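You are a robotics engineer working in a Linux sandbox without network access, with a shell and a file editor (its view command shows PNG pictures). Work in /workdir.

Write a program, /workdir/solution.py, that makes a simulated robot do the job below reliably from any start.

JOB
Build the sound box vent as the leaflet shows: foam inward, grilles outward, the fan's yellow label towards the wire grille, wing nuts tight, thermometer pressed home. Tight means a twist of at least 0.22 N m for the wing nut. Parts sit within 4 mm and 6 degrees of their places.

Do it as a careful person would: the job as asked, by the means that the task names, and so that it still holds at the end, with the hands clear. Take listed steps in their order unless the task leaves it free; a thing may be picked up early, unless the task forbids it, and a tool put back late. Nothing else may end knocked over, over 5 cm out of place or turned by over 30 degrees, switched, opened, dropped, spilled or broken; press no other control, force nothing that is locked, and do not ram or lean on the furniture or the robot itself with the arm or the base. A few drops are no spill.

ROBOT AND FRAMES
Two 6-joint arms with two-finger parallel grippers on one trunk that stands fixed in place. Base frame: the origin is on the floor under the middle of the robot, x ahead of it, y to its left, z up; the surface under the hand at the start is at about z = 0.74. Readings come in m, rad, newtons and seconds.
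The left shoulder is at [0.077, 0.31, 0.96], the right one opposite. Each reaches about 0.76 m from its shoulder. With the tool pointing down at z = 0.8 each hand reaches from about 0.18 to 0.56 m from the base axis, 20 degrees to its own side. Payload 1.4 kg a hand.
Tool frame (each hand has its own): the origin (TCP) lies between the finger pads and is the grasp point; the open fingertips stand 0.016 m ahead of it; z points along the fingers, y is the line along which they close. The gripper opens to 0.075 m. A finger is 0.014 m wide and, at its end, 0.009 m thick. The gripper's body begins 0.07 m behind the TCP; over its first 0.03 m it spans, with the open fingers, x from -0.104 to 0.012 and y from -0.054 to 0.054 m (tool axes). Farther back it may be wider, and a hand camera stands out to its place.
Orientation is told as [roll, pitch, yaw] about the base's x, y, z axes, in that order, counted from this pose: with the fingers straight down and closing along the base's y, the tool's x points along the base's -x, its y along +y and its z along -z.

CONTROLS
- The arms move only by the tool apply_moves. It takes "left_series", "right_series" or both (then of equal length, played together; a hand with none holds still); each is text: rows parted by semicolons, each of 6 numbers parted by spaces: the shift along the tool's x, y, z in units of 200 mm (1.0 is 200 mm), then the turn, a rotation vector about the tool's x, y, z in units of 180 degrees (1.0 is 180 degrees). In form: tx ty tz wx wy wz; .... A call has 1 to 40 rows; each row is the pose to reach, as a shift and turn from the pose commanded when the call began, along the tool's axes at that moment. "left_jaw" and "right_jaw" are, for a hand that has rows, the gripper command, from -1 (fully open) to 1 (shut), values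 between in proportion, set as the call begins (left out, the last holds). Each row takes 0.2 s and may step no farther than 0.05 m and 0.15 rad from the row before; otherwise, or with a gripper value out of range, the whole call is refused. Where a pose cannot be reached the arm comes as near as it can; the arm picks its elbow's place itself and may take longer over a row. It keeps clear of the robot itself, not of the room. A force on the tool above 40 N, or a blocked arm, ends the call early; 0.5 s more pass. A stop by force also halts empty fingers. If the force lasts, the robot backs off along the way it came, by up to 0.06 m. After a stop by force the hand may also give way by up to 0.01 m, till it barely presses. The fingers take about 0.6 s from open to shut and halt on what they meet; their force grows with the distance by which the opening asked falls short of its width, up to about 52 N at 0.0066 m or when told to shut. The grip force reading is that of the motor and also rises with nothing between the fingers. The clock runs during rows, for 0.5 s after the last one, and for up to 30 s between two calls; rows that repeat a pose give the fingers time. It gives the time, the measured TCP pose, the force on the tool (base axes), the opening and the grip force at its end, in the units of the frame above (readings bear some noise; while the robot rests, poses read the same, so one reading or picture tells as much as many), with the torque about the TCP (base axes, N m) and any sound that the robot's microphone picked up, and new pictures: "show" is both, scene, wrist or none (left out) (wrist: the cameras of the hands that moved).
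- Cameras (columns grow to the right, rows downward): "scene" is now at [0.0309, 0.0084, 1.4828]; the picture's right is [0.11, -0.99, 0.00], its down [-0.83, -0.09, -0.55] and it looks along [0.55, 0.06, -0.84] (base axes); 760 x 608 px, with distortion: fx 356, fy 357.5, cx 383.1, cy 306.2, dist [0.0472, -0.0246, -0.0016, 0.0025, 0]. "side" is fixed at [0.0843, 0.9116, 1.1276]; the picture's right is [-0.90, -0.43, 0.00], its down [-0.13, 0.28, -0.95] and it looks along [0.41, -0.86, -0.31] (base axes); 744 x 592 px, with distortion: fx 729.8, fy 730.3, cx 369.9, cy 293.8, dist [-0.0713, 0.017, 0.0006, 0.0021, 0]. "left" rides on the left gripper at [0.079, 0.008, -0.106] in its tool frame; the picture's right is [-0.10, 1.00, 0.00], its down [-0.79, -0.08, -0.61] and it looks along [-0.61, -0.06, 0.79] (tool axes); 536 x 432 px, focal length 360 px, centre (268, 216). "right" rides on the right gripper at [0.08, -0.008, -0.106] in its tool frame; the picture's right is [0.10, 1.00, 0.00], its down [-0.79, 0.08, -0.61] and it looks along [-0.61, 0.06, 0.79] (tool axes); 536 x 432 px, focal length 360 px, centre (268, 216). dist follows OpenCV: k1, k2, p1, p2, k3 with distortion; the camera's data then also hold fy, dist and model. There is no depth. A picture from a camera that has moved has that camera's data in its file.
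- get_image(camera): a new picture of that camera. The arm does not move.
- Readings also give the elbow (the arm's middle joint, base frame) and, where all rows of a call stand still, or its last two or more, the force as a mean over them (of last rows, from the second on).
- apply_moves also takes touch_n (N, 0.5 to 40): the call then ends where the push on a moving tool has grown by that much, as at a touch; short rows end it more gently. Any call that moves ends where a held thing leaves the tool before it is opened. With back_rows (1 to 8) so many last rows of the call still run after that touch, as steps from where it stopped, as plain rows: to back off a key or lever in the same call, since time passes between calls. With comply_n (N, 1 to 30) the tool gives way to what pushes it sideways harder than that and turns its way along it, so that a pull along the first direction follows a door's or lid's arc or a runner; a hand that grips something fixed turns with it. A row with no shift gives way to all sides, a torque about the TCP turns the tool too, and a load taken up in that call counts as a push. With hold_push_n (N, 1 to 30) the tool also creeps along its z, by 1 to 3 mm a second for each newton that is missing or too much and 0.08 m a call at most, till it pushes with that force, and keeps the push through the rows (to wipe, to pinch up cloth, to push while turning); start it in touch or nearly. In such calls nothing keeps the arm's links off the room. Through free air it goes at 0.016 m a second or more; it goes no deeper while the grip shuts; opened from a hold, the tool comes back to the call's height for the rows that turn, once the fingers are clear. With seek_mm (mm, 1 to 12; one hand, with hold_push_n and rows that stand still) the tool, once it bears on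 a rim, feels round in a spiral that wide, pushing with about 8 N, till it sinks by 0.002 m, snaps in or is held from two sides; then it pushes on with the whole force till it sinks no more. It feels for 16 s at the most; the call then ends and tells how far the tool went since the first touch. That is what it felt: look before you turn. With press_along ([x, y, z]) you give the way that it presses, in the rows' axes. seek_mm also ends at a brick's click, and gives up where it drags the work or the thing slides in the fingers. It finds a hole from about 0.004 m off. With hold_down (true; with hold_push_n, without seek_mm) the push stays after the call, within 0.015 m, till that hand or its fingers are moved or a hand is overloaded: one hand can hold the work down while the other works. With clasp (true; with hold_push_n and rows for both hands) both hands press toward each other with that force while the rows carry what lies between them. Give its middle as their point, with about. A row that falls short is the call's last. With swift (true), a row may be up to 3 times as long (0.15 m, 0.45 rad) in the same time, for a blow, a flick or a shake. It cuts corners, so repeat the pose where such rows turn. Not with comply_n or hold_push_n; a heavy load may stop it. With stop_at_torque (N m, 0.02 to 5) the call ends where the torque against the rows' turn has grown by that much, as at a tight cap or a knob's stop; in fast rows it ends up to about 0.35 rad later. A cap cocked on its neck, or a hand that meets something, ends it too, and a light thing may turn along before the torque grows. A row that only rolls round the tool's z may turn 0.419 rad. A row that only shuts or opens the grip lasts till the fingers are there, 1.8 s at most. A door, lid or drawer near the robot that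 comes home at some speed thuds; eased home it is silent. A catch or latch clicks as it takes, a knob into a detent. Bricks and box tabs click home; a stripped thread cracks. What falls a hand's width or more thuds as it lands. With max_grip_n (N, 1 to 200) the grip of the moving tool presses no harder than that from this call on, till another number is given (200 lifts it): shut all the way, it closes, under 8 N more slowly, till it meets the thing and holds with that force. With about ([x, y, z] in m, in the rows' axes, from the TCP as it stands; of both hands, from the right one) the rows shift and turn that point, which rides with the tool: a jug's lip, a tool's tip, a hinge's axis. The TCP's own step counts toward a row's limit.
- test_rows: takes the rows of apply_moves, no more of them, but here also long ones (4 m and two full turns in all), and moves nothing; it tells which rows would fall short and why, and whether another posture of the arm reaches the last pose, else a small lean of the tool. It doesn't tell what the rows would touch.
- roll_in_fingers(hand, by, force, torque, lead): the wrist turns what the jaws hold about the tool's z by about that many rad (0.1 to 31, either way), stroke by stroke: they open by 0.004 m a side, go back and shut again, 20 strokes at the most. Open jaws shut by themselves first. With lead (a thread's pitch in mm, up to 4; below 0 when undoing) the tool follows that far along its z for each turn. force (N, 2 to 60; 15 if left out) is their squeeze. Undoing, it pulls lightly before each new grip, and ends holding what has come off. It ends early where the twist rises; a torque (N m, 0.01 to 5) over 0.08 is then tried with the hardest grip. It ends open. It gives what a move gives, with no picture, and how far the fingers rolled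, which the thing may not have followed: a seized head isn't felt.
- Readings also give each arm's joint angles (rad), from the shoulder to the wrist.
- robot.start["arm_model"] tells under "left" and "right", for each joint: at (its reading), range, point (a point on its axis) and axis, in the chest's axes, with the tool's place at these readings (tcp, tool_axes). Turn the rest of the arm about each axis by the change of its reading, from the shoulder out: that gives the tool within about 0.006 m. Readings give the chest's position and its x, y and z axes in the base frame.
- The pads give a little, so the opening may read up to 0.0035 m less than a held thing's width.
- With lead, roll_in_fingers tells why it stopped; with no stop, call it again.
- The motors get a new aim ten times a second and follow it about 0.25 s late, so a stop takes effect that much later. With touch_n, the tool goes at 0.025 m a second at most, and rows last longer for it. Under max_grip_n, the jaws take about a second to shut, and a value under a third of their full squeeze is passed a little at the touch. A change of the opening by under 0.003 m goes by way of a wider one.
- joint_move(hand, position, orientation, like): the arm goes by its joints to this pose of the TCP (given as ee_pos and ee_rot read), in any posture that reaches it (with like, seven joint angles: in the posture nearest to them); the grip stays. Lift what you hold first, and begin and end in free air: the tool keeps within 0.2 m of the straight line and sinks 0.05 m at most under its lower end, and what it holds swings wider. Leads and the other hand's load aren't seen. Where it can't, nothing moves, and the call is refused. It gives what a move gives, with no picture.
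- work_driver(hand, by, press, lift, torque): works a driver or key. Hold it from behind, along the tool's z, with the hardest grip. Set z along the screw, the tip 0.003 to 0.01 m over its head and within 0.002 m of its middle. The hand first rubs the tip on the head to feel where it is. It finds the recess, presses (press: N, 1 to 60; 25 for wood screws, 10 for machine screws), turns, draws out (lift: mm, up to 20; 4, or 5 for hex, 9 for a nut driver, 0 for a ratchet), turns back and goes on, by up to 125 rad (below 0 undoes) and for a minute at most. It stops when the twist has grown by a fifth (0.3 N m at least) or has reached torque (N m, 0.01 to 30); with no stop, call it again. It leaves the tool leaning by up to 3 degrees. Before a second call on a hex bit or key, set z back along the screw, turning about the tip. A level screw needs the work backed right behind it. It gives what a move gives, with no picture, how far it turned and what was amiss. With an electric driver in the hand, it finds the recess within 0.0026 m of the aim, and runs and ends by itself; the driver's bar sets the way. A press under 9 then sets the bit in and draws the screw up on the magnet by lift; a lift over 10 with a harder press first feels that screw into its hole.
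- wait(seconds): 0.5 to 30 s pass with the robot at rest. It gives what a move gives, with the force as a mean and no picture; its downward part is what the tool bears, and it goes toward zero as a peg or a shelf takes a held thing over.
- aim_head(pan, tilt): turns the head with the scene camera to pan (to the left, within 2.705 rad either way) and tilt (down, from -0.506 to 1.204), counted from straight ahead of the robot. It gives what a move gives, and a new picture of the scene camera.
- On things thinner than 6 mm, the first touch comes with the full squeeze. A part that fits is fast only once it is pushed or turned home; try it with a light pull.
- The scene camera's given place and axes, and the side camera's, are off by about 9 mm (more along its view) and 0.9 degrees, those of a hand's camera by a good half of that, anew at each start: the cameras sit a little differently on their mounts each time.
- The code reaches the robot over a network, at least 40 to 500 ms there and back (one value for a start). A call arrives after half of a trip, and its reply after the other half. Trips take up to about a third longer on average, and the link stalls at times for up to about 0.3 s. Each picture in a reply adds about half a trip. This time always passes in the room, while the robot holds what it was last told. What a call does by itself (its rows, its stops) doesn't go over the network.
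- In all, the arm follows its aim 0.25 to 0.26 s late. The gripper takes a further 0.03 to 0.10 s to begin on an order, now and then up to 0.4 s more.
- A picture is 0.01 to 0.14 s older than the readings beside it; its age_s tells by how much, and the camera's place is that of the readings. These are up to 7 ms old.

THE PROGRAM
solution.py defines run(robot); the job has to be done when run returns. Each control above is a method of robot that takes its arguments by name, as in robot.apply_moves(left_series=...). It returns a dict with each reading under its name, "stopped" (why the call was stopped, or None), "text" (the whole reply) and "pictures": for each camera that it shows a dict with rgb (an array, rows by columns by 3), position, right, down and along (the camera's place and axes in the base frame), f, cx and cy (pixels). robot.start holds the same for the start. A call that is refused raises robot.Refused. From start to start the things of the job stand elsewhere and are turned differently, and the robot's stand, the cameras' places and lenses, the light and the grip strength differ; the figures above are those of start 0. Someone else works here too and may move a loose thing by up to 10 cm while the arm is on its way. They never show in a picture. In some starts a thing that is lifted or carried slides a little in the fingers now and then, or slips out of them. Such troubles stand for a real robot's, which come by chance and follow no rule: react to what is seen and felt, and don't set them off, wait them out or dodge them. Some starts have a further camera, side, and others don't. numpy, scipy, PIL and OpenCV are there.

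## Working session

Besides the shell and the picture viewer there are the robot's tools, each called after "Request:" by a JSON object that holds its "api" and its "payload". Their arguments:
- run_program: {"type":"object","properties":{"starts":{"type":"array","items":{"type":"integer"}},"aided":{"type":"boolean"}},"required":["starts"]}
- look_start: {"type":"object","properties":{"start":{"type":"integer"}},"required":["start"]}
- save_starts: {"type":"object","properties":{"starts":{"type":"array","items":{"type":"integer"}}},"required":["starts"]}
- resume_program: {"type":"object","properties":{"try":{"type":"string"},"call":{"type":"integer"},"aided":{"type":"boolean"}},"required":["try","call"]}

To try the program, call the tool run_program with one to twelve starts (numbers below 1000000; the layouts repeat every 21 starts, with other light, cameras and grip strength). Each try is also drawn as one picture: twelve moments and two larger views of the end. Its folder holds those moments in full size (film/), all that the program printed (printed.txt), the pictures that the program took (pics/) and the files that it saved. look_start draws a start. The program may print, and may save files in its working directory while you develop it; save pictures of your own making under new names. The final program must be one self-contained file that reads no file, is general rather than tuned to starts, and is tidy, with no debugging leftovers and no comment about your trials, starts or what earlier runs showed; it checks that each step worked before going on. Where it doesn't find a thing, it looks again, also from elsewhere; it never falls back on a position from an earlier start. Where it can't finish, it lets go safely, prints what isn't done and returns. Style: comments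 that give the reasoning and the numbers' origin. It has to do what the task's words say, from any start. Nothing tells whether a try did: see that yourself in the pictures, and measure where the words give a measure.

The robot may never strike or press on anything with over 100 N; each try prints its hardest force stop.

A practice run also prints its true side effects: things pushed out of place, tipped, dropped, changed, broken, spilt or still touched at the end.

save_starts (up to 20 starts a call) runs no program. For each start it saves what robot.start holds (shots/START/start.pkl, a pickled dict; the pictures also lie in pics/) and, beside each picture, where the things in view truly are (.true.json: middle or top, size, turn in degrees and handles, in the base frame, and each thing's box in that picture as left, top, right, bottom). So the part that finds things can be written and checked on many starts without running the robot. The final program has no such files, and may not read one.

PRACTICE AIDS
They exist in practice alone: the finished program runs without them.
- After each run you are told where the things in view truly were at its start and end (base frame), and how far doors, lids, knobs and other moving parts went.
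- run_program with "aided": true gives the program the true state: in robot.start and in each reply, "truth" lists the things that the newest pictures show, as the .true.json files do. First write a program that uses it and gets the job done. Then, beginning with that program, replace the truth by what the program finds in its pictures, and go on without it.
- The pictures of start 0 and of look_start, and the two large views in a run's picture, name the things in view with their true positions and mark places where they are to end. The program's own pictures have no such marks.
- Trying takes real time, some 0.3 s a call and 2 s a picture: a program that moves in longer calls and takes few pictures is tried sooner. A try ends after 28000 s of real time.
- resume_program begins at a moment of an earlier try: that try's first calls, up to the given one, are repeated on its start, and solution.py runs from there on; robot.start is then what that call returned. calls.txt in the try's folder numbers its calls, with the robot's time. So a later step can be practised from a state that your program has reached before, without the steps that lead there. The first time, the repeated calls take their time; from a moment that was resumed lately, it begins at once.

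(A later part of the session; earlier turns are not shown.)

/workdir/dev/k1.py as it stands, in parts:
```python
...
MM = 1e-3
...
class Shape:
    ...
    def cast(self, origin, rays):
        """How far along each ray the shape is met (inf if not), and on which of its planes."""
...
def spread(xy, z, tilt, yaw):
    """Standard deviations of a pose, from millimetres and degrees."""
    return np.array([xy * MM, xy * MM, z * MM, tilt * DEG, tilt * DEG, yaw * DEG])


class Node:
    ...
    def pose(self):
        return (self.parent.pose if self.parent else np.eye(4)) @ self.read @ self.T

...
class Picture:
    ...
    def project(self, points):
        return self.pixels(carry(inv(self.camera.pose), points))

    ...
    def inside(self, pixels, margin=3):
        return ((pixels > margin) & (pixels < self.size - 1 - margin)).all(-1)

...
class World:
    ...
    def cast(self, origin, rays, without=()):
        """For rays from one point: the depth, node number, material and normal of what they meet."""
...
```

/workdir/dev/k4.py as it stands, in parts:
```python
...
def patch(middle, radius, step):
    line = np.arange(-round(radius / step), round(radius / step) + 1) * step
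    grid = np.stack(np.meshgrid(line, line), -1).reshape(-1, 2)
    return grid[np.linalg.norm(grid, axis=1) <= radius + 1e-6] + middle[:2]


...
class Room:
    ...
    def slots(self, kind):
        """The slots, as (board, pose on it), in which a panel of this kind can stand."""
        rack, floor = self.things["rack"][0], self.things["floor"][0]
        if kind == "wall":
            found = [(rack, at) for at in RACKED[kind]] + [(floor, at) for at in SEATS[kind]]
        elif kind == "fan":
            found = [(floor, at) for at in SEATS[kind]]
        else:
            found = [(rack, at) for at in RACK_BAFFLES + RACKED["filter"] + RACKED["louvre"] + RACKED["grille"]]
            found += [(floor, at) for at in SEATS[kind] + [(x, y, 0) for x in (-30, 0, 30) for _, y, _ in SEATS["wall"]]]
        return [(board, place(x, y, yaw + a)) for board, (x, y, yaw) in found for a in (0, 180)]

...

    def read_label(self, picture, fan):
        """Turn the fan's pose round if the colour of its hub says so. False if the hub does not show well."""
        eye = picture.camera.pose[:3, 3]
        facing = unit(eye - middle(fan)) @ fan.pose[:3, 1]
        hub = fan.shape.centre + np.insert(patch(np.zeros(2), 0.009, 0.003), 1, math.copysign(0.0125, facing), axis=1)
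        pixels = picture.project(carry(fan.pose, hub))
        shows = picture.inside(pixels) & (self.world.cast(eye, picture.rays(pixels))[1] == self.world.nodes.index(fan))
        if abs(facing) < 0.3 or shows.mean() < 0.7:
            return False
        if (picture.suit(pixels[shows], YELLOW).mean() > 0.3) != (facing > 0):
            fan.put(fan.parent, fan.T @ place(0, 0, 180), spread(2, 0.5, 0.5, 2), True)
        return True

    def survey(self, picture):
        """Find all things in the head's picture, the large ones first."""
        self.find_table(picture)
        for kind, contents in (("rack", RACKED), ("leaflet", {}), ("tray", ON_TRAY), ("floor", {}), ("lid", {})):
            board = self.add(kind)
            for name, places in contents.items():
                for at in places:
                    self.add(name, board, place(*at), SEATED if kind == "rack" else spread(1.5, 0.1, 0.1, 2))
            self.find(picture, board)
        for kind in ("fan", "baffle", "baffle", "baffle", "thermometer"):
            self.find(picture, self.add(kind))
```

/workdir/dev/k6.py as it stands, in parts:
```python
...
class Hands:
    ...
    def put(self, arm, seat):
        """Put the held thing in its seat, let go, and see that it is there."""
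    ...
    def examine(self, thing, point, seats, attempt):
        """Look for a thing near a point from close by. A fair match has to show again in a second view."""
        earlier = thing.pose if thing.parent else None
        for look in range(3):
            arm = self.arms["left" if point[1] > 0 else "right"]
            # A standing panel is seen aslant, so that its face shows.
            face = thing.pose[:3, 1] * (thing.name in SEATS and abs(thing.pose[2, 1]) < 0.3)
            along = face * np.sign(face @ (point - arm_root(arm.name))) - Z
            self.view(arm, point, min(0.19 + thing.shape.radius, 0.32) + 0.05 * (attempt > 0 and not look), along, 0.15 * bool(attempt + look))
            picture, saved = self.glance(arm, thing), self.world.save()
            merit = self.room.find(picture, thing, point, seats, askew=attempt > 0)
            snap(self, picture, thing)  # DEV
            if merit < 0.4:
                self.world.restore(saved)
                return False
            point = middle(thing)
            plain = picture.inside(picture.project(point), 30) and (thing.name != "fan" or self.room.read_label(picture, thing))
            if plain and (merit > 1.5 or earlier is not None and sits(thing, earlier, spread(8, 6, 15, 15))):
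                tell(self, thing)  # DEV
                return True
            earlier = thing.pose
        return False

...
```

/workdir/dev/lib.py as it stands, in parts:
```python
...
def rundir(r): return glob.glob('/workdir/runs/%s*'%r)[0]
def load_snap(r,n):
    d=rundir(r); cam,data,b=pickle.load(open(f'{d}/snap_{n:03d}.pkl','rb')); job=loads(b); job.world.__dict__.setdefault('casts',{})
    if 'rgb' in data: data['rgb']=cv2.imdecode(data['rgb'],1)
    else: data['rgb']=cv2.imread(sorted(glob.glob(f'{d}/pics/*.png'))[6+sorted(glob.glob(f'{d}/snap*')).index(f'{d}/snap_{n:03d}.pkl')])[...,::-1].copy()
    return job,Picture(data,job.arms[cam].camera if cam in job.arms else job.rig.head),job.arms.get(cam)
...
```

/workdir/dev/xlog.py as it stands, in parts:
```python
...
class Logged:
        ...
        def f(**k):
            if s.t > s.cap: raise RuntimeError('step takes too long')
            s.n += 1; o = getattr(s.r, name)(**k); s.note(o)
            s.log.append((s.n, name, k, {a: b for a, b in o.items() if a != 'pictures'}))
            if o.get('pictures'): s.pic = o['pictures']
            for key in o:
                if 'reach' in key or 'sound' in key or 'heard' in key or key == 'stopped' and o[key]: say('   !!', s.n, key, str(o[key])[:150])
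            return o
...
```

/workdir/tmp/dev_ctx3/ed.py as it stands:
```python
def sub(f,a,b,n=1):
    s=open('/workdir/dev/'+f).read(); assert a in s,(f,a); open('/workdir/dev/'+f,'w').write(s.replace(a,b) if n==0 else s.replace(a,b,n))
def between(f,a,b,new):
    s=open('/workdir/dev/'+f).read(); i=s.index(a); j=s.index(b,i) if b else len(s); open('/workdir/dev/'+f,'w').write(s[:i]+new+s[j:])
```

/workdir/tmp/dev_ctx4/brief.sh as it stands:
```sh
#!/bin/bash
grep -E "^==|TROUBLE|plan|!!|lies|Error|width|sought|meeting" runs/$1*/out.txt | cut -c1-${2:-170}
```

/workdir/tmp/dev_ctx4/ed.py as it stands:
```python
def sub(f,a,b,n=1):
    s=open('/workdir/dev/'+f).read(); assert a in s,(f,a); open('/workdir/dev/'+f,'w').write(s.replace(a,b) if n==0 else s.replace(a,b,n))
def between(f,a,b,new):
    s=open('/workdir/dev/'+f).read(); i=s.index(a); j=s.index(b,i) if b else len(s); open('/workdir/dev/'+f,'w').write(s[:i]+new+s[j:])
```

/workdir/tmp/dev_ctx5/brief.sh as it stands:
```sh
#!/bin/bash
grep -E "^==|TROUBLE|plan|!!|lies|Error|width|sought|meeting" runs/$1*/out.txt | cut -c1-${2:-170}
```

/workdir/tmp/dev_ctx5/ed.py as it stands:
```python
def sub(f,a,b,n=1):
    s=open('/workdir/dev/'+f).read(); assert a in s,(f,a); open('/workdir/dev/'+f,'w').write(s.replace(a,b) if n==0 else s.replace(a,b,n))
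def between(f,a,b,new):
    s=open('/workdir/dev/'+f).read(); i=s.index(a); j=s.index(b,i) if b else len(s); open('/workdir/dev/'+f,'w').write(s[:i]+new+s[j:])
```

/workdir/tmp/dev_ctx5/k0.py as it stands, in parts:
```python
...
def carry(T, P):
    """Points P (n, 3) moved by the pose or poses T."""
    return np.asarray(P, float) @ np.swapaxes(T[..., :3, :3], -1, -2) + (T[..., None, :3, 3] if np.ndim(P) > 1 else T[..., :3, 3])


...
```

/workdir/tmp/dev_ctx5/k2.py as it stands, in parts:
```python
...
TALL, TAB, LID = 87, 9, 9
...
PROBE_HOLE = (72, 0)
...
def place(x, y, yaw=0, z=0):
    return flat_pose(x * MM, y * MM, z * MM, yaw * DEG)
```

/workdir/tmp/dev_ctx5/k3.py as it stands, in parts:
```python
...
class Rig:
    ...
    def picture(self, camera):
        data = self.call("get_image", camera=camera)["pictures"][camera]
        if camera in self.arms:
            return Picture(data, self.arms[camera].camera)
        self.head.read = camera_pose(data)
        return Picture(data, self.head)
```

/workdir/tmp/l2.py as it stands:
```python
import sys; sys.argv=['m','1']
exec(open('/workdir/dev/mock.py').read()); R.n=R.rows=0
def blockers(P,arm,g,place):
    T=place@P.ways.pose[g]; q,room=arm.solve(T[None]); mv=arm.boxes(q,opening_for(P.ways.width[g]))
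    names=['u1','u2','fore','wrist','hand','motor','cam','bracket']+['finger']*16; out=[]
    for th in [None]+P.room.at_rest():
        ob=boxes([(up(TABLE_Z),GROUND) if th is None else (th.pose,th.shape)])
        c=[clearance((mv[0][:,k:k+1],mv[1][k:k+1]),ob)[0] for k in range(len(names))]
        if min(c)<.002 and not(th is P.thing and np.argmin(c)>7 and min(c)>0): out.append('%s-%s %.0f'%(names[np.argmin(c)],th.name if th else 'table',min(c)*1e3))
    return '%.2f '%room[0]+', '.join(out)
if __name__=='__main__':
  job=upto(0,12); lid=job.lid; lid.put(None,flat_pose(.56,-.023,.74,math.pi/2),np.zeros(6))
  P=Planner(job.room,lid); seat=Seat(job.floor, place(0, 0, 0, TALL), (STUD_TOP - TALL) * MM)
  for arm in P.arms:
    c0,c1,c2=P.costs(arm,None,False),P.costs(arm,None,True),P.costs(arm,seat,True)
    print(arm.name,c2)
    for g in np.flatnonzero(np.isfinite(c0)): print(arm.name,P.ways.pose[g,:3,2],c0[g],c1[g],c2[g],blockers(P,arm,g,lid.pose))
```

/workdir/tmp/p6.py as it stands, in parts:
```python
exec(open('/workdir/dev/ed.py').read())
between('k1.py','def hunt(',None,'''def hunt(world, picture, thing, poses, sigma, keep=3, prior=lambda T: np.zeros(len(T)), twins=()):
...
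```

```bash
cd /workdir; grep -n "^def \|^class \|    def " dev/k0.py dev/k1.py; sed -n '/^class Picture/,/^class World/p' dev/k1.py | head -120; cat dev/lib.py | head -80
```

```text
dev/k0.py:17:def unit(v):
dev/k0.py:22:def turn(axis, angle):
dev/k0.py:34:def rotvec(R):
dev/k0.py:38:def pose(p=(0, 0, 0), R=None):
dev/k0.py:46:def flat_pose(x, y, z, yaw):
dev/k0.py:50:def up(height):
dev/k0.py:54:def inv(T):
dev/k0.py:59:def carry(T, P):
dev/k0.py:64:def nudge(d):
dev/k0.py:70:def gap(A, B):
dev/k0.py:76:def yaw_of(T):
dev/k0.py:80:def wrap(a, period=2 * math.pi):
dev/k0.py:84:def tool_pose(p, pitch=0.0, yaw=0.0, roll=0.0):
dev/k0.py:97:def arm_root(hand):
dev/k0.py:101:def arm_links(hand, q):
dev/k0.py:113:def chain(hand, q):
dev/k0.py:117:def fk(hand, q):
dev/k0.py:121:def ik(hand, T, offsets=0.0):
dev/k1.py:10:def box(material, x, y, z):
dev/k1.py:16:def rod(material, diameter, span, at=(0, 0), axis=2, sides=16):
dev/k1.py:24:class Shape:
dev/k1.py:25:    def __init__(self, *solids):
dev/k1.py:49:    def spots(self):
dev/k1.py:63:    def seams(self):
dev/k1.py:72:    def moved(self, T):
dev/k1.py:75:    def cast(self, origin, rays):
dev/k1.py:86:    def distance(self, points):
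dev/k1.py:94:def spread(xy, z, tilt, yaw):
dev/k1.py:99:class Node:
dev/k1.py:102:    def __init__(self, world, name, parent=None, T=None, sigma=None, shape=None):
dev/k1.py:109:    def put(self, parent, T, sigma, level=False):
dev/k1.py:114:    def loosen(self, sigma, level=False):
dev/k1.py:119:    def fade(self, keep, sigma):
dev/k1.py:126:    def hang(self, parent, sigma):
dev/k1.py:131:    def pose(self):
dev/k1.py:135:    def line(self):
dev/k1.py:143:def soft(x):
dev/k1.py:147:class Picture:
dev/k1.py:150:    def __init__(self, data, camera):
dev/k1.py:187:    def pixels(self, points):
dev/k1.py:199:    def project(self, points):
dev/k1.py:202:    def rays(self, pixels):
dev/k1.py:209:    def edges(self, reach):
dev/k1.py:222:    def inside(self, pixels, margin=3):
dev/k1.py:225:    def suit(self, pixels, material):
dev/k1.py:230:class World:
dev/k1.py:231:    def __init__(self):
dev/k1.py:235:    def save(self):
dev/k1.py:238:    def restore(self, saved):
dev/k1.py:243:    def cast(self, origin, rays, without=()):
dev/k1.py:263:    def outline(self, picture, things, spacing):
dev/k1.py:300:    def slopes(self, picture, s):
dev/k1.py:316:    def shift(self, change):
dev/k1.py:326:def edge_peaks(picture, s, reach, most=6):
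dev/k1.py:352:def settle(A, places, strength, weight, z, widths):
dev/k1.py:365:def fit(world, picture, things, least=0.0, spacing=7, tries=48):
dev/k1.py:411:def backdrop(world, picture, thing, poses):
dev/k1.py:430:def likeness(picture, shape, poses, maps, thin=1):
dev/k1.py:453:def edginess(picture, shape, poses, maps, reach):
dev/k1.py:468:def distinct(shape, poses, rank, count):
dev/k1.py:479:def hunt(world, picture, thing, poses, sigma, keep=3, prior=lambda T: np.zeros(len(T)), twins=()):
dev/k1.py:489:    def worth(T, scale):
dev/k1.py:502:    def match(T):
class Picture:
    """A picture, its camera's node and, for each pixel, how well it suits each material."""

    def __init__(self, data, camera):
        self.camera, self.rgb = camera, cv2.GaussianBlur(data["rgb"].astype(np.float32), (0, 0), 0.6)
        self.f = np.array([data["f"], data.get("fy", data["f"])])
        self.c = np.array([data["cx"], data["cy"]]) - 0.5
        self.dist = np.array(data.get("dist", np.zeros(5)))
        self.size = np.array(self.rgb.shape[1::-1])
        # Ratios of the colour channels tell the materials apart at any brightness; the limits lie midway between
        # the materials' mean ratios. The green table shows each camera's colour cast and each picture's exposure.
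        logs = np.log(self.rgb + 8)
        bright, ratios = logs.mean(2), logs[..., ::2] - logs[..., 1:2]
        table = (ratios < [-0.14, -0.05]).all(2) & (bright > 4) & (self.rgb[..., 1] < 245)
        casts = camera.world.casts.setdefault(camera, [])
        if table.sum() > 4000:
            casts.append(np.median(ratios[table], 0) - TABLE_RATIOS)
        red, blue = np.moveaxis(ratios - np.median(casts or [[0, 0]], 0), 2, 0).astype(np.float32)
        exposure = np.percentile(np.append(bright[table], np.full(500, math.log(115))), 75)
        suits = np.ones(red.shape + (OTHER + 1,), np.float32)
        suits[..., GREEN] = soft((-0.13 - red) / 0.025) * soft((0.02 - blue) / 0.03)
        suits[..., BLUE] = soft((-red - 0.12) / 0.03) * soft((blue - 0.15) / 0.03)
        suits[..., YELLOW] = soft((-blue - 0.75) / 0.07)
        # Wood pales as it nears glare; in the shade its light tints what is grey, so some tints suit both.
        glare = soft((self.rgb[..., 0] - 248) / 2)
        wood, suits[..., WOOD] = (soft((red - blue - limit + 0.1 * glare) / 0.028) * soft((red + 0.03) / 0.025) * (1 - suits[..., YELLOW])
                                  for limit in (np.interp(bright, np.log([70, 150]), [0.29, 0.2]), np.interp(bright, np.log([45, 70]), [0.26, 0.18])))
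        grey = np.clip(1 - suits[..., [GREEN, BLUE, YELLOW]].sum(2) - wood, 0, 1)
        suits[..., WOOD] = np.maximum(suits[..., WOOD], 0.7 * glare * soft((red - blue - 0.02) / 0.01))
        suits[..., SLOT] = np.maximum(suits[..., WOOD], grey)
        suits[..., DARK] = np.maximum(grey * soft((exposure - 0.12 - bright) / 0.09), soft((math.log(42) - bright) / 0.09))
        suits[..., METAL] = grey * soft((bright - math.log(72)) / 0.12)
        suits[..., PAPER] = grey * soft((bright - math.log(150)) / 0.08)
        suits[..., DIAL] = (1 - suits[..., GREEN]) * soft((bright - math.log(95)) / 0.1)
        suits[..., CHROME] = np.maximum(grey, 0.45 * suits[..., GREEN])
        # Beyond the table, and on the robot, most is grey.
        self.unknown = 0.45 + 0.5 * np.clip(grey - suits[..., PAPER], 0, 1)
        self.edge_maps = {}
        self.suits = suits

    def pixels(self, points):
        """Pixels of points given in the camera's axes."""
        p = points[..., :2] / np.maximum(points[..., 2:], 1e-3)
        if self.dist.any():
            k1, k2, p1, p2, k3 = self.dist
            x, y = p[..., 0], p[..., 1]
            r2 = np.minimum(x * x + y * y, 2.5)
            k = 1 + r2 * (k1 + r2 * (k2 + r2 * k3))
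            p = np.stack([x * k + 2 * p1 * x * y + p2 * (r2 + 2 * x * x),
                          y * k + 2 * p2 * x * y + p1 * (r2 + 2 * y * y)], -1)
        return p * self.f + self.c

    def project(self, points):
        return self.pixels(carry(inv(self.camera.pose), points))

    def rays(self, pixels):
        """Directions (base frame) through pixels, scaled to a depth of one."""
        p = np.concatenate([(pixels - self.c) / self.f, np.ones(pixels.shape[:-1] + (1,))], -1)
        for _ in range(4 * self.dist.any()):
            p[..., :2] += (pixels - self.pixels(p)) / self.f
        return p @ self.camera.pose[:3, :3].T

    def edges(self, reach):
        """For six directions: how much more of an edge lies within reach of each pixel than is usual around it."""
        if reach not in self.edge_maps:
            dx, dy = (cv2.Sobel(self.rgb, -1, k, 1 - k) / 4 / (self.rgb.mean(2, keepdims=True) + 30) for k in (1, 0))
            steep, maps = (dx * dx + dy * dy).mean(2) + 1e-9, []
            for angle in np.arange(6) * math.pi / 6:
                across = ((dx * math.cos(angle) + dy * math.sin(angle)) ** 2).mean(2)
                edge = (1 - np.exp(-across / 0.1 ** 2)) * (across / steep) ** 4
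                edge = cv2.blur(cv2.dilate(edge, np.ones((reach | 1,) * 2)), (reach | 1,) * 2)
                maps.append(edge - 0.7 * cv2.blur(edge, (4 * reach + 15,) * 2))
            self.edge_maps[reach] = np.array(maps)
        return self.edge_maps[reach]

    def inside(self, pixels, margin=3):
        return ((pixels > margin) & (pixels < self.size - 1 - margin)).all(-1)

    def suit(self, pixels, material):
        i = np.clip(np.rint(pixels), 0, self.size - 1).astype(int)
        return self.suits[i[..., 1], i[..., 0], material]


class World:
# loads the pieces into one namespace, plus drawing helpers
import os,pickle,json,glob,sys
for _k in sorted(glob.glob('/workdir/dev/k[0-9].py')): exec(compile(open(_k).read(),_k,'exec'))
np.set_printoptions(suppress=True,linewidth=170,precision=3)
def cam_pose(p): 
    R=np.stack([p['right'],p['down'],p['along']],1); u,_,v=np.linalg.svd(R); return pose(p['position'],u@v)
def read_pose(o,h): return pose(o[h+'_ee_pos'],Rotation.from_euler('xyz',o[h+'_ee_rot']).as_matrix()@DOWN)
def draw(world,pic,things,sc=2,rot=None,col=(0,255,255),im=None):
    if im is None: im=cv2.resize(np.clip(pic.rgb,0,255).astype(np.uint8)[...,::-1],None,fx=sc,fy=sc,interpolation=cv2.INTER_CUBIC)
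    s=world.outline(pic,things,3)
    for p in s['pixel']:
        x,y=((p+.5)*sc-.5).round().astype(int); im[y,x]=col
        if sc>=2: im[y,min(x+1,im.shape[1]-1)]=col
    return im
def sheet(ims,cols,out):
    H=max(i.shape[0] for i in ims);W=max(i.shape[1] for i in ims); rows=(len(ims)+cols-1)//cols
    o=np.zeros((rows*H,min(cols,len(ims))*W,3),np.uint8)
    for k,i in enumerate(ims): o[k//cols*H:k//cols*H+i.shape[0],k%cols*W:k%cols*W+i.shape[1]]=i
    cv2.imwrite(out,o)
def flip(im): return im[::-1,::-1].copy()
def bundle(views,builders,par,free,rounds=3,prior=3.,first_tries=100,verbose=True):
    """views: list of (world,pic,things); builders: {node name: f(par)->list of solids}"""
    free=list(free); par=dict(par); p0=np.array([par[k] for k in free],float)
    covs=[v[0].cov.copy() for v in views]; T0=[[n.T.copy() for n in v[0].nodes] for v in views]
    for it in range(rounds):
        shapes={k:Shape(*f(par)) for k,f in builders.items()}
        dC={}
        for k,f in builders.items():
            base=np.vstack([c for _,c in f(par)]); dC[k]=np.stack([(np.vstack([c for _,c in f({**par,p:par[p]+.01})])-base)*100*MM for p in free],-1)
        H=np.eye(len(free))/prior**2; g=-(np.array([par[k] for k in free])-p0)/prior**2; qs=[];rs=[]
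        for (w,pic,things),cov,Ts in zip(views,covs,T0):
            for n in w.nodes:
                if n.name in shapes: n.shape=shapes[n.name]
            w.cov=cov.copy() if it==0 else cov*1.0
            q=fit(w,pic,things,tries=first_tries if it==0 else 1,spacing=5); qs.append(q)
            if q<=0: continue
            s=dict(w.last); s['pixel']=pic.project(s['X'])
            push=np.stack([((pic.project(s["X"]+1e-5*e)-s["pixel"])*s["across"]).sum(1) for e in np.eye(3)],1)*1e5
            Jp=np.zeros((len(push),len(free)))
            for num in np.unique(s['owner']):
                n=w.nodes[num]
                if n.name not in shapes: continue
                m=s['owner']==num; X=carry(inv(n.pose),s['X'][m]); e=n.shape.edges; d=e[:,1]-e[:,0]
                t=np.clip(((X[:,None]-e[:,0])*d).sum(2)/(d*d).sum(1),0,1); k=np.linalg.norm(X[:,None]-e[:,0]-t[...,None]*d,axis=2).argmin(1); t=t[np.arange(len(X)),k]
                i=[np.linalg.norm(e[k,j][:,None]-n.shape.corners,axis=2).argmin(1) for j in(0,1)]
                dX=(1-t)[:,None,None]*dC[n.name][i[0]]+t[:,None,None]*dC[n.name][i[1]]
                Jp[m]=np.einsum('ij,ijk->ik',push[m]@n.pose[:3,:3],dX)
            val,vec=np.linalg.eigh(cov); Lc=vec[:,val>1e-14]*np.sqrt(val[val>1e-14])
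            A=w.slopes(pic,s)@Lc; wt=np.exp(-.5*(s['off']/1.5)**2)*(s['found']>.05)*s['length']/20/.25
            r=s['off']; Haa=(A.T*wt)@A+np.eye(A.shape[1]); Hap=(A.T*wt)@Jp; K=np.linalg.solve(Haa,Hap)
            H+=(Jp.T*wt)@Jp-Hap.T@K; g+=(Jp.T*wt)@r-K.T@((A.T*wt)@r); rs.append(np.sqrt(wt@r**2/wt.sum()))
        d=np.linalg.solve(H,g)
        for k,v in zip(free,d): par[k]+=v
        if verbose: print('round',it,'q %.3f'%np.mean(qs),'rms %.3f'%np.mean(rs),'step %.2f'%np.abs(d).max())
    sd=np.sqrt(np.diag(np.linalg.inv(H)))
    if verbose: print(', '.join('%s %.2f(%.2f)'%(k,par[k],e) for k,e in zip(free,sd)))
    return par
class Fake:
    def __init__(s,log): s.start=log[0][2]
def say(*a): print(*[round(float(x),2) if isinstance(x,(float,np.floating)) else np.round(x,2) if isinstance(x,tuple) else x for x in a])
_say=say
exec(open('/workdir/dev/xlog.py').read()); 
def say(*a): print(*map(_f,a))
def snap(*a): pass
def rundir(r): return glob.glob('/workdir/runs/%s*'%r)[0]
def load_snap(r,n):
    d=rundir(r); cam,data,b=pickle.load(open(f'{d}/snap_{n:03d}.pkl','rb')); job=loads(b); job.world.__dict__.setdefault('casts',{})
    if 'rgb' in data: data['rgb']=cv2.imdecode(data['rgb'],1)
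    else: data['rgb']=cv2.imread(sorted(glob.glob(f'{d}/pics/*.png'))[6+sorted(glob.glob(f'{d}/snap*')).index(f'{d}/snap_{n:03d}.pkl')])[...,::-1].copy()
    return job,Picture(data,job.arms[cam].camera if cam in job.arms else job.rig.head),job.arms.get(cam)
def load_state(r,n):
    job=loads(pickle.load(open(f'{rundir(r)}/state_{n:03d}.pkl','rb'))[1]); job.world.__dict__.setdefault('casts',{}); return job
def refresh(job):
    for n in job.world.nodes:
        if n.shape is not None and n.name not in SHAPES and n.shape.material.max()>=10 and not hasattr(n.shape,'ok'):
            n.shape.ok=1
            if n.name in('link','hand','camera','finger') and n.shape.material.max()==10: n.shape.material=np.where(n.shape.material==10,OTHER,n.shape.material)
    return job
```

```bash
cd /workdir; time ./mockall.sh 1 1 3; cat dev/mock.py; ls runs; cat dev/see.py dev/brief.sh
```

```text
1 floL bafL bafL bafL fanR fanR filL louL louL griL walL walL walL lidL lidL bufR bufR bufR bufR bufL nutR nutR nutR nutL nutR nutL theR theR [] calls 432 rows 4599 cpu 39
3 bafL bafL bafL fanR filL louL louL griL walL walL lidL bufR bufR bufR bufL bufR bufL nutR nutR nutR nutL nutR nutL theR [] calls 386 rows 4158 cpu 23
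# kinematic dry run of the whole job on true layouts: python mock.py verbose layouts...
exec(open('/workdir/dev/lib.py').read()); exec(open('/workdir/dev/truth.py').read())
V=int(sys.argv[1]); _s=say; L=[]
def say(*a):
    if V>1 or 'TROUBLE' in a[0] or V and ('plan' in a[0] or 'meeting' in a[0]): _s(*a)
import types
def tell(*a): pass
class R:
    n=0
    def __init__(s,l): s.start=pickle.load(open(f'/workdir/shots/{l}/start.pkl','rb'))
def setq(arm,q,w=None):
    arm.q=np.array(q); arm.command=arm.q.copy()
    if w is not None: arm.width=w
    for node,T in zip(arm.links+[arm.hand],arm_links(arm.name,arm.q)): node.read=T
    for node,side in zip(arm.fingers,(1,-1)): node.read=pose([0,side*arm.width/2,0])
def follow(arm,path,learn=True,jaw=None,**o):
    R.n+=1; R.rows+=len(path)+4
    if jaw: arm.jaw=jaw
    setq(arm,path[-1],jaw if jaw else None); return {'stopped':0,'t':0,arm.name+'_wrist_torque':[0,0,1]}
Arm.follow=follow; Arm.relax=lambda a:0
def set_jaw(a,w,**o): a.jaw=w; setq(a,a.q,w or a.want); R.n+=1; R.rows+=6
Arm.set_jaw=set_jaw
_close=Hands.close
def close(s,arm,thing,grip,force=200): arm.want=grip.width; _close(s,arm,thing,grip,force); L.append(thing.name[:3]+arm.name[0].upper())
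Hands.close=close
Hands.review=Job.inspect=lambda s:0; Hands.glance=lambda s,*a: types.SimpleNamespace(share=1); Hands.confirm=lambda s,*a: True; Hands.overview=lambda s: None
_find=Room.find; Room.find=lambda s,*a: 3; fit=lambda *a,**k: 1; hunt=lambda *a,**k: 1; World.note=()
def locate(s,thing,seats=()):
    thing.sure=True
    arm=s.arms["left" if middle(thing)[1] > 0 else "right"]; s.view(arm,middle(thing),min(0.19 + thing.shape.radius, 0.32))
Hands.locate=locate
SEED=int(os.environ.get('SEED',0)); ONLY=eval(os.environ.get('ONLY','None'))
TH={0:(.385,-.407,3),1:(.432,-.422,0),2:(.507,-.584,0),3:(.555,-.283,1),4:(.556,-.447,0),5:(.66,-.27,0),6:(.69,-.17,0),7:(.5,-.58,0),8:(.745,-.259,0),10:(.675,-.222,0),13:(.342,-.305,1),16:(.72,-.2,0),19:(.73,-.25,0)}
def build(l):
    job=Job(R(l)); job.seated={}; room=job.room; D=layout(l)
    pic=Picture(job.rig.robot.start['pictures']['scene'],job.rig.head); job.rig.head.read=camera_pose(job.rig.robot.start['pictures']['scene']); room.find_table(pic)
    for a in job.arms.values(): setq(a,ik(a.name,park_pose(a.name))[0]); a.camera.T=np.eye(4)
    def P(t,z): return flat_pose(*t['centre'][:2],z,t['yaw']*DEG)
    rack=room.add('rack',None,P(D['blue dust filter'][0],.758)); b=np.array([t['centre'] for t in D['rubber buffer']]); c=b.mean(0); d=b[b[:,1].argmax()]-b[b[:,1].argmin()]
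    tray=room.add('tray',None,flat_pose(*c[:2],.778,math.atan2(d[1],d[0])-math.pi/2)@pose([.075,0,0]))
    for board,C in((rack,RACKED),(tray,ON_TRAY)):
        for n,pl in C.items():
            for at in pl: room.add(n,board,place(*at))
    job.floor=room.add('floor',None,P(D['vent floor'][0],.758)); job.lid=room.add('lid',None,P(D['vent lid'][0],.74))
    room.add('leaflet',None,flat_pose(job.lid.pose[0,3]+.115,job.lid.pose[1,3]+.07,.74,0)@pose(R=turn(1,LEAFLET_LEAN)))
    for n,k in(('fan','cooling fan'),('baffle','foam baffle')):
        for t in D[k]:
            T=P(t,0)@pose(R=turn(0,t['tilt']*DEG))@pose(R=turn(2,math.pi*(n=='fan'))); T[:3,3]=t['centre']-T[:3,:3]@SHAPES[n].centre; room.add(n,None,T)
    rnd=np.random.default_rng(l+SEED); at=TH.get(l) or (*(tray.pose@pose([[.17,.06,0],[0,-.17,0],[.21,0,0]][l%3]))[:2,3],0)
    T=flat_pose(0,0,0,rnd.uniform(0,7))@attitudes('thermometer')[at[2]]; T[:2,3]+=at[:2]-carry(T,SHAPES['thermometer'].centre)[:2]
    room.add('thermometer',None,T)
    return job
_meet=Planner.meeting
def meeting(s,goals):
    r=_meet(s,goals)
    if not r:
        for seat in [None]+goals[:2]:
            print('   why',s.thing.name,(seat.pose if seat else s.thing.pose)[:3,3],[[(int(np.isfinite(s.costs(a,seat,e)).sum())) for e in(0,1)] for a in s.arms])
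        pickle.dump((s,goals),open('/workdir/tmp/why.pkl','wb')) if 0 else 0
        raise Stop("no way for the "+s.thing.name)
    return r
class Stop(Exception): pass
Planner.meeting=meeting
_bring=Hands.bring
def tele(s,thing,goals,finish=None): thing.put(goals[0].parent,goals[0].T,SEATED); thing.sure=True
def upto(l,n):
    job=build(l); Hands.bring=tele
    for k,step in list(enumerate(job.steps()))[2:n]:
        if k==12: tele(job,job.lid,[Seat(job.floor,place(0,0,0,TALL))])
        elif k==2:
            try: step()
            except Trouble as e: print('drag',e)
        else: step()
    Hands.bring=_bring; return job
if __name__=='__main__' and len(sys.argv)>2:
  for l in map(int,sys.argv[2:]):
    R.n=R.rows=0; job=upto(l,ONLY[0] if ONLY else 0); L.clear(); t=time.time(); bad=[]
    for k,step in list(enumerate(job.steps()))[ONLY[0] if ONLY else 1:ONLY[1] if ONLY else None]:
        saved=job.world.save()
        try: step()
        except (Trouble,Stop) as e:
            bad.append((k,str(e)))
            for a in job.arms.values(): a.held=None; setq(a,ik(a.name,park_pose(a.name))[0])
            if 2<k<21:
                job.world.restore(saved); Hands.bring=tele
                tele(job,job.lid,[Seat(job.floor,place(0,0,0,TALL))]) if k==12 else step()
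                Hands.bring=_bring
    print(l,' '.join(L),bad,'calls',R.n,'rows',R.rows,'cpu %.0f'%(time.time()-t),flush=True)
003_start20
004_start0
005_start0
006_start13
006_start3
007_start4
008_start42
008_start43
008_start44
008_start45
008_start46
008_start47
008_start48
008_start49
008_start50
008_start51
008_start52
009_start47
010_start42
010_start47
011_start47
012_start47
013_start49
014_start45
014_start49
015_start42
016_start24
016_start34
017_start24
018_start24
018_start34
019_start63
019_start64
019_start65
019_start68
019_start70
019_start71
019_start76
019_start82
020_start45
020_start55
021_start85
021_start87
022_start87
022_start98
# see.py run scale cols n[:x0,y0,x1,y1] ...  overlays of snapshots
exec(open('/workdir/dev/lib.py').read())
ims=[];sc=float(sys.argv[2])
for a in sys.argv[4:]:
    p=a.split(':'); r=sys.argv[1]
    if '/' in p[0]: r,p[0]=p[0].split('/')
    job,pic,arm=load_snap(r,int(p[0])); im=draw(job.world,pic,job.room.at_rest()+(arm.fingers if arm else []),sc)
    if arm: im=flip(im)
    if len(p)>1: x0,y0,x1,y1=[int(int(v)*sc) for v in p[1].split(',')]; im=im[y0:y1,x0:x1].copy()
    cv2.putText(im,p[0],(4,16),0,.6,(0,0,255),2); ims.append(im)
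sheet(ims,int(sys.argv[3]),'/workdir/tmp/a.png')
#!/bin/bash
grep -E "^==|TROUBLE|FAILED|tight|pushed|plan|!!|lies|Error|width|sought|meeting" runs/$1*/out.txt | cut -c1-${2:-170}
real	0m39.733s
user	0m59.059s
sys	0m3.489s
```

```bash
cd /workdir; sed -n '/^class World/,$p' dev/k1.py | sed -n '1,35p;130,300p'; cat tmp/l3.py | head -30
```

```text
class World:
    def __init__(self):
        self.nodes, self.cov, self.casts = [], np.zeros((0, 0)), {}
        self.random = np.random.default_rng(0)

    def save(self):
        return self.cov.copy(), [(node.parent, node.T) for node in self.nodes]

    def restore(self, saved):
        self.cov = saved[0].copy()
        for node, (parent, T) in zip(self.nodes, saved[1]):
            node.parent, node.T = parent, T

    def cast(self, origin, rays, without=()):
        """For rays from one point: the depth, node number, material and normal of what they meet."""
        depth, who = np.full(len(rays), np.inf), np.full(len(rays), -1)
        material, normal = np.full(len(rays), OTHER), np.zeros((len(rays), 3))
        ways = unit(rays)
        for number, node in enumerate(self.nodes):
            if node.shape is None or node in without:
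                continue
            T, shape = node.pose, node.shape
            middle = carry(T, shape.centre) - origin
            reach = middle @ middle - shape.radius ** 2
            near = np.flatnonzero(ways @ middle > (math.sqrt(reach) if reach > 0 else -np.inf))
            if len(near):
                far, plane = shape.cast(carry(inv(T), origin), rays[near] @ T[:3, :3])
                hit = far < depth[near]
                near, plane = near[hit], plane[hit]
                depth[near], who[near], material[near] = far[hit], number, shape.material[plane]
                normal[near] = shape.planes[plane, :3] @ T[:3, :3].T
        return depth, who, material, normal

    def outline(self, picture, things, spacing):
        """Points on those edges of the things that the picture should show, and what lies either side."""
        H = (A.T * trust[:, None]) @ A + np.eye(A.shape[1])
        z = np.linalg.solve(H, ((trust * target) @ A)[..., None])[..., 0]
    w = (strength * np.exp(-0.5 * ((places - (z @ A.T)[..., None]) / widths[-1]) ** 2)).max(-1)
    return z, w, trust


def fit(world, picture, things, least=0.0, spacing=7, tries=48):
    """Match the things' edges to the picture and update the belief. Returns the share of the outline
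    that was found; if that is under `least`, the belief stays as it was."""
    before = [node.T for node in world.nodes]
    values, vectors = np.linalg.eigh(world.cov)
    L = vectors[:, values > 1e-14] * np.sqrt(values[values > 1e-14])
    state, share = np.zeros(L.shape[1]), 0.0
    for stage in range(3):
        s = world.outline(picture, things, spacing)
        if s["length"].sum() < 30:
            share = 0.0
            break
        # Only the few directions that this picture depends on are searched.
        U, gains, V = np.linalg.svd(world.slopes(picture, s) @ L, full_matrices=False)
        V = V[gains > 0.05 * math.sqrt(len(U)) / 4]
        A = U[:, :len(V)] * gains[:len(V)]
        z0 = V @ state
        sigma = np.sqrt((A ** 2).sum(1).mean())
        reach = int(np.clip(2.5 * sigma + 4, 6, 45 if stage == 0 else 10 if stage == 1 else 6))
        places, strength = edge_peaks(picture, s, reach)
        places = places + (A @ z0)[:, None]
        # Points of one edge share their errors (0.5 px of blur, 0.25 mm of shape), so long edges count less.
        run = np.bincount(s["edge"], s["length"])[s["edge"]]
        noise = 0.5 ** 2 + (0.25 * MM * picture.f[0] / s["depth"]) ** 2
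        worth = s["plain"] * s["length"] / np.sqrt(12 * np.maximum(run, 12))
        if stage == 0:
            z = world.random.normal(size=(tries, len(V))) * np.linspace(0, 1.4, tries)[:, None]
            wide = np.geomspace(np.clip(sigma / 2, 1.5, 9), 1.2, 12)
        else:
            z, wide = z0[None], np.geomspace(2.5 if stage == 1 else 1.3, 1.0, 6)
        z, found, trust = settle(A, places, strength, worth / noise, z, wide)
        best = np.argmax(np.log(found + 0.12) @ worth - 0.5 * (z ** 2).sum(1))
        change = V.T @ z[best] - state
        world.shift(L @ change)
        state += change
        share = np.average(found[best], weights=s["plain"] * s["length"]) * (state @ state < 25 + 2 * len(V))
        world.last = dict(s, found=found[best], off=np.take_along_axis(places - (A @ z[best])[:, None], np.argmax(strength * np.exp(-0.5 * ((places - (A @ z[best])[:, None]) / 1.5) ** 2), 1)[:, None], 1)[:, 0], z=z[best])  # DEV
    if share <= least:
        for node, T in zip(world.nodes, before):
            node.T = T
        return share
    B = L @ V.T
    world.cov -= B @ (np.eye(len(V)) - np.linalg.inv((A.T * trust[best]) @ A + np.eye(len(V)))) @ B.T
    return share


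def backdrop(world, picture, thing, poses):
    """Depth, and the log-likelihood of each pixel without the thing, where it may show at these poses."""
    middle = carry(inv(picture.camera.pose), carry(poses, thing.shape.centre))
    reach = thing.shape.radius * picture.f[0] / np.maximum(middle[:, 2:], 0.08) * 1.5
    low = np.clip((picture.pixels(middle) - reach).min(0), 0, picture.size - 4).astype(int)
    high = np.clip((picture.pixels(middle) + reach).max(0), low + 3, picture.size).astype(int)
    step = int(max(1, math.sqrt(np.prod(high - low) / 15000)))
    grid = np.stack(np.meshgrid(*(np.arange(a, b, step) + (step - 1) / 2 for a, b in zip(low, high))), -1)
    hidden = [node for node in world.nodes if thing in node.line]
    depth, _, material, _ = world.cast(picture.camera.pose[:3, 3], picture.rays(grid.reshape(-1, 2)), hidden)
    depth, material = (np.kron(v.reshape(grid.shape[:2]), np.ones((step, step), int))[:high[1] - low[1], :high[0] - low[0]]
                       for v in (depth, material))
    window = np.s_[low[1]:high[1], low[0]:high[0]]
    maps = np.zeros((2,) + picture.rgb.shape[:2], np.float32)
    suit = np.take_along_axis(picture.suits[window], material[..., None], 2)[..., 0]
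    maps[0][window], maps[1][window] = depth, np.log(0.1 + np.where(material == OTHER, picture.unknown[window], suit))
    return maps


def likeness(picture, shape, poses, maps, thin=1):
    """For each pose: how much better the picture is explained with the shape there (summed over its
    pixels), how many pixels of it should show, and the share of them that suit their material."""
    points, normals, material, area = (v[::thin] for v in shape.spots)
    points, normals = points.astype(np.float32), normals.astype(np.float32)
    result = []
    for first in range(0, len(poses), 2000):
        T = (inv(picture.camera.pose) @ poses[first:first + 2000]).astype(np.float32)
        X = carry(T, points)
        facing = -(carry(inv(T), np.zeros(3)) @ -normals.T + (points * normals).sum(1))
        which, spot = np.nonzero((facing > 0) & (X[..., 2] > 0.03))
        X, facing = X[which, spot], facing[which, spot]
        pixel = picture.pixels(X)
        x, y = np.clip(np.rint(pixel), 0, picture.size - 1).astype(int).T
        size = thin * area[spot] * facing * picture.f[0] ** 2 / X[:, 2] ** 3
        size *= picture.inside(pixel, 0) & (X[:, 2] < maps[0, y, x] + 0.006)
        suit = picture.suits[y, x, material[spot]]
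        gain = np.where(np.isin(material[spot], (OTHER, HOLE)), 0, np.log(0.1 + suit) - maps[1, y, x])
        result.append([np.bincount(which, v * size, len(T)) for v in (gain, 1, suit)])
    gain, size, suited = np.hstack(result)
    return gain, size, suited / np.maximum(size, 1)


def edginess(picture, shape, poses, maps, reach):
    """For each pose: how well the picture shows edges within reach (pixels) of the shape's own."""
    points, ways, one, two = shape.seams
    T = inv(picture.camera.pose) @ poses
    a, b = (carry(inv(T), np.zeros(3)) @ normals.T > (points * normals).sum(1) for normals in (one, two))
    which, spot = np.nonzero((a != b) | (a & ((one * two).sum(1) < 0.6)))
    X = carry(T, points)[which, spot]
    pixel = picture.pixels(X)
    along = picture.pixels(X + 1e-3 * (T[which, :3, :3] @ ways[spot, :, None])[..., 0]) - pixel
    x, y = np.clip(np.rint(pixel), 0, picture.size - 1).astype(int).T
    length = np.linalg.norm(along, axis=1) * picture.inside(pixel, 0) * (X[:, 2] < maps[0, y, x] + 0.006)
    found = picture.edges(reach)[np.rint(np.arctan2(along[:, 0], -along[:, 1]) * 6 / math.pi).astype(int) % 6, y, x]
    return np.bincount(which, found * length, len(T)) / (np.bincount(which, length, len(T)) + 1)


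def distinct(shape, poses, rank, count):
    """The numbers of the best poses that differ from each other."""
    marks, rank, chosen = carry(poses, shape.centre + 0.6 * shape.radius * np.eye(3)), rank.copy(), []
    while len(chosen) < count and np.isfinite(rank.max()):
        chosen.append(k := rank.argmax())
        # A pose's neighbours lose some rank, so that other places get their turn too.
        rank -= 0.1 * abs(rank[k]) * (np.linalg.norm((marks - marks[k]).mean(1), axis=1) < shape.radius)
        rank[np.linalg.norm(marks - marks[k], axis=2).max(1) < 0.25 * shape.radius + 0.003] = -np.inf
    return chosen


def hunt(world, picture, thing, poses, sigma, keep=3, prior=lambda T: np.zeros(len(T)), twins=()):
    """Find a thing among many guessed poses: rank them by colour, then by edges too; improve the best by
    trial; match the best of those exactly, and last the poses that look nearly the same (twins: groups of
    turns in its own axes). The belief is updated with the best match, whose merit is returned."""
    shape, maps = thing.shape, backdrop(world, picture, thing, poses)
    gain, size, _ = likeness(picture, shape, poses, maps, 4)
    fullest = max(size[gain.argmax()], 30)
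    blur = sigma[0] * picture.f[0] / np.linalg.norm(poses[gain.argmax(), :3, 3] - picture.camera.pose[:3, 3])
    poses = poses[np.argsort(-gain - prior(poses) * fullest)[:5000]]

    def worth(T, scale):
        gain, size, _ = likeness(picture, shape, T, maps, 2)
        return gain + 4 * size * edginess(picture, shape, T, maps, int(np.clip(scale * blur, 1, 9)) | 1)

    poses = poses[distinct(shape, poses, worth(poses, 1) + prior(poses) * fullest, 8 * keep)]
    for scale in (1, 0.7, 0.4, 0.25):
        steps = world.random.normal(size=(len(poses), 30, 6)) * sigma * np.linspace(0, scale, 30)[:, None]
        middles = pose(carry(poses, shape.centre))[:, None]
        near = middles @ nudge(steps.reshape(-1, 6)).reshape(-1, 30, 4, 4) @ inv(middles) @ poses[:, None]
        rank = worth(near.reshape(-1, 4, 4), scale).reshape(-1, 30)
        poses = near[range(len(poses)), rank.argmax(1)]
    start, results = world.save(), []

    def match(T):
        thing.put(None, T, 0.7 * sigma, level=True)
        share = fit(world, picture, [thing], tries=12)
        colour, seen, _ = likeness(picture, shape, thing.pose[None], maps)
        merit = (colour[0] + 4 * (share - 0.25) * seen[0]) / (seen[0] + 0.3 * fullest)
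        results.append((merit + prior(thing.pose[None])[0], merit, thing.pose, world.save(), (share, colour[0], seen[0])))
        world.restore(start)

    for k in distinct(shape, poses, rank.max(1) + prior(poses) * fullest, keep):
        match(poses[k])
    for turns in twins:
        for T in max(results, key=lambda result: result[0])[2] @ turns:
            match(T)
    best = max(results, key=lambda result: result[0])
    world.restore(best[3])
    world.note = best[4], [round(r[0], 2) for r in results]  # DEV
    return best[1]
exec(open('/workdir/tmp/l2.py').read().split("if __name__")[0])
job=upto(6,12); lid=job.lid; around=job.room.obstacles([lid]); rnd=np.random.default_rng(0)
for x,y in((.707,.044),(.691,-.003)):
  place_=flat_pose(x,y,.74,-math.pi/2)
  for RO,TI,OF in((39,40,0),(39,60,30),(48,60,30),(56,60,30)):
    G=[];W=[];par=[]
    for _ in range(6000):
        roll=rnd.uniform(.6,1)*RO*rnd.choice([-1,1]); tilt=rnd.uniform(-TI,TI); off=OF*rnd.choice([-1,1]); flip=rnd.choice([-1,1])
        Rr=turn(0,roll*DEG); width=20.4*Rr[1,1]+19*abs(Rr[2,1]); tips=np.array([-7.5+off,0,10])-np.sign(roll)*(10.2*Y-width/2*Rr@Y)
        G.append(pinch(tips,flip*Rr@Y,Rr@slant(tilt),15)); W.append(width*MM); par.append((roll,tilt,off))
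    G=np.array(G); W=np.array(W)
    for arm in list(job.arms.values())[:1]:
        q,room=arm.solve(place_@G); room=np.minimum(room,arm.solve(up(.03)@place_@G)[1]); k=np.argsort(-room)[:1]
        P=types.SimpleNamespace(ways=Grip(G,W,0),room=job.room,thing=lid); lid.put(None,place_,np.zeros(6))
        print(x,y,RO,TI,OF,np.round(par[k[0]]),q[k[0]]/DEG,room[k[0]],blockers(P,arm,k[0],place_))
```

```bash
cd /workdir; cat > tmp/p7.py <<'EOF'
exec(open('/workdir/dev/ed.py').read())
sub('k4.py','''    def survey(self, picture):''','''    def read_hole(self, picture, lid):
        """Turn the lid's pose round if the thermometer's hole shows at its other end. False if that stays unclear."""
        eye, dips = picture.camera.pose[:3, 3], []
        for end in (1, -1):
            spots = carry(lid.pose, np.insert(patch(end * MM * np.array(PROBE_HOLE), 0.008, 0.001), 2, LID * MM, axis=1))
            pixels = picture.project(spots)
            shows = picture.inside(pixels) & (self.world.cast(eye, spots - eye)[0] > 0.99)
            # The hole, an eighth of this patch, takes over 40 % of the wood's red away; grain and noise under 10 %.
            red = picture.rgb[(*np.rint(pixels[shows]).astype(int).T[::-1], 0)]
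            dips.append(1 - np.percentile(red, 4) / np.median(red) if shows.mean() > 0.8 else 0.25)
        self.world.dips = dips  # DEV
        if dips[1] > dips[0] + 0.15:
            lid.put(lid.parent, lid.T @ place(0, 0, 180), spread(1.5, 0.3, 0.1, 0.5), True)
        return abs(dips[1] - dips[0]) > 0.15

    def survey(self, picture):''')
sub('k4.py','''        if kind == "fan":
            self.read_label(picture, thing)
''','''        self.read_marks(picture, thing)
''')
sub('k4.py','''    def read_label(self, picture, fan):''','''    def read_marks(self, picture, thing):
        """Make sure which way round a thing lies whose outline hardly tells. False if the picture does not show it."""
        read = {"fan": self.read_label, "lid": self.read_hole}.get(thing.name)
        return not read or read(picture, thing)

    def read_label(self, picture, fan):''')
sub('k6.py','''(thing.name != "fan" or self.room.read_label(picture, thing))''','''self.room.read_marks(picture, thing)''')
EOF
python tmp/p7.py
cat > tmp/t1.py <<'EOF'
exec(open('/workdir/dev/lib.py').read())
def say(*a): pass
for r in sys.argv[1:]:
    d=rundir(r); ns=sorted(int(f[-7:-4]) for f in glob.glob(d+'/snap_*'))
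    out=[]
    for n in ns[:60:2]:
        try: job,pic,arm=load_snap(r,n)
        except Exception as e: continue
        lid=job.room.things['lid'][0]; ok=job.room.read_hole(pic,lid); dd=job.world.dips
        if dd!=[.25,.25]: out.append('%d%s:%.2f/%.2f'%(n,'' if arm else 'H',*dd))
    print(r,' '.join(out[:9]))
EOF
export OMP_NUM_THREADS=1 OPENBLAS_NUM_THREADS=1; python tmp/t1.py 019_start63 019_start64 019_start65 019_start68 019_start70 019_start71 019_start76 019_start82 021_start85 022_start87 022_start98 020_start55
```

```text
019_start63 
019_start64 
019_start65 6:0.56/0.25
019_start68 10:0.01/0.25
019_start70 
019_start71 
019_start76 15:0.16/0.25
019_start82 
021_start85 6:0.69/0.04 64:0.36/0.25 74:0.25/0.04 93:0.22/0.25 98:0.55/0.25 127:0.25/0.05
022_start87 11:0.58/0.04 39:0.58/0.25 95:0.25/0.04 100:0.62/0.25 119:0.54/0.25 131:0.42/0.25 144:0.57/0.25 161:0.77/0.04 180:0.25/0.04
022_start98 6:0.25/0.06 11:0.25/0.05 25:0.25/0.05 48:0.48/0.04 52:0.25/0.05 72:0.45/0.25 95:0.25/0.05 120:0.30/0.25 131:0.25/0.04
020_start55 6:0.27/0.01 11:0.69/0.25 110:0.25/0.07
```

```bash
cd /workdir; python - <<'EOF'
exec(open('/workdir/dev/ed.py').read())
sub('k4.py','''takes over 40 % of the wood's red away; grain and noise under 10 %.''','''takes over 35 % of the wood's red away; grain and noise under 8 %.''')
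sub('k4.py','''> 0.8 else 0.25)''','''> 0.8 else 0.2)''')
sub('k4.py','''dips[0] + 0.15:''','''dips[0] + 0.12:''')
sub('k4.py','''abs(dips[1] - dips[0]) > 0.15''','''abs(dips[1] - dips[0]) > 0.12''')
EOF
./mk.sh 99
```

```text
(no output)
```

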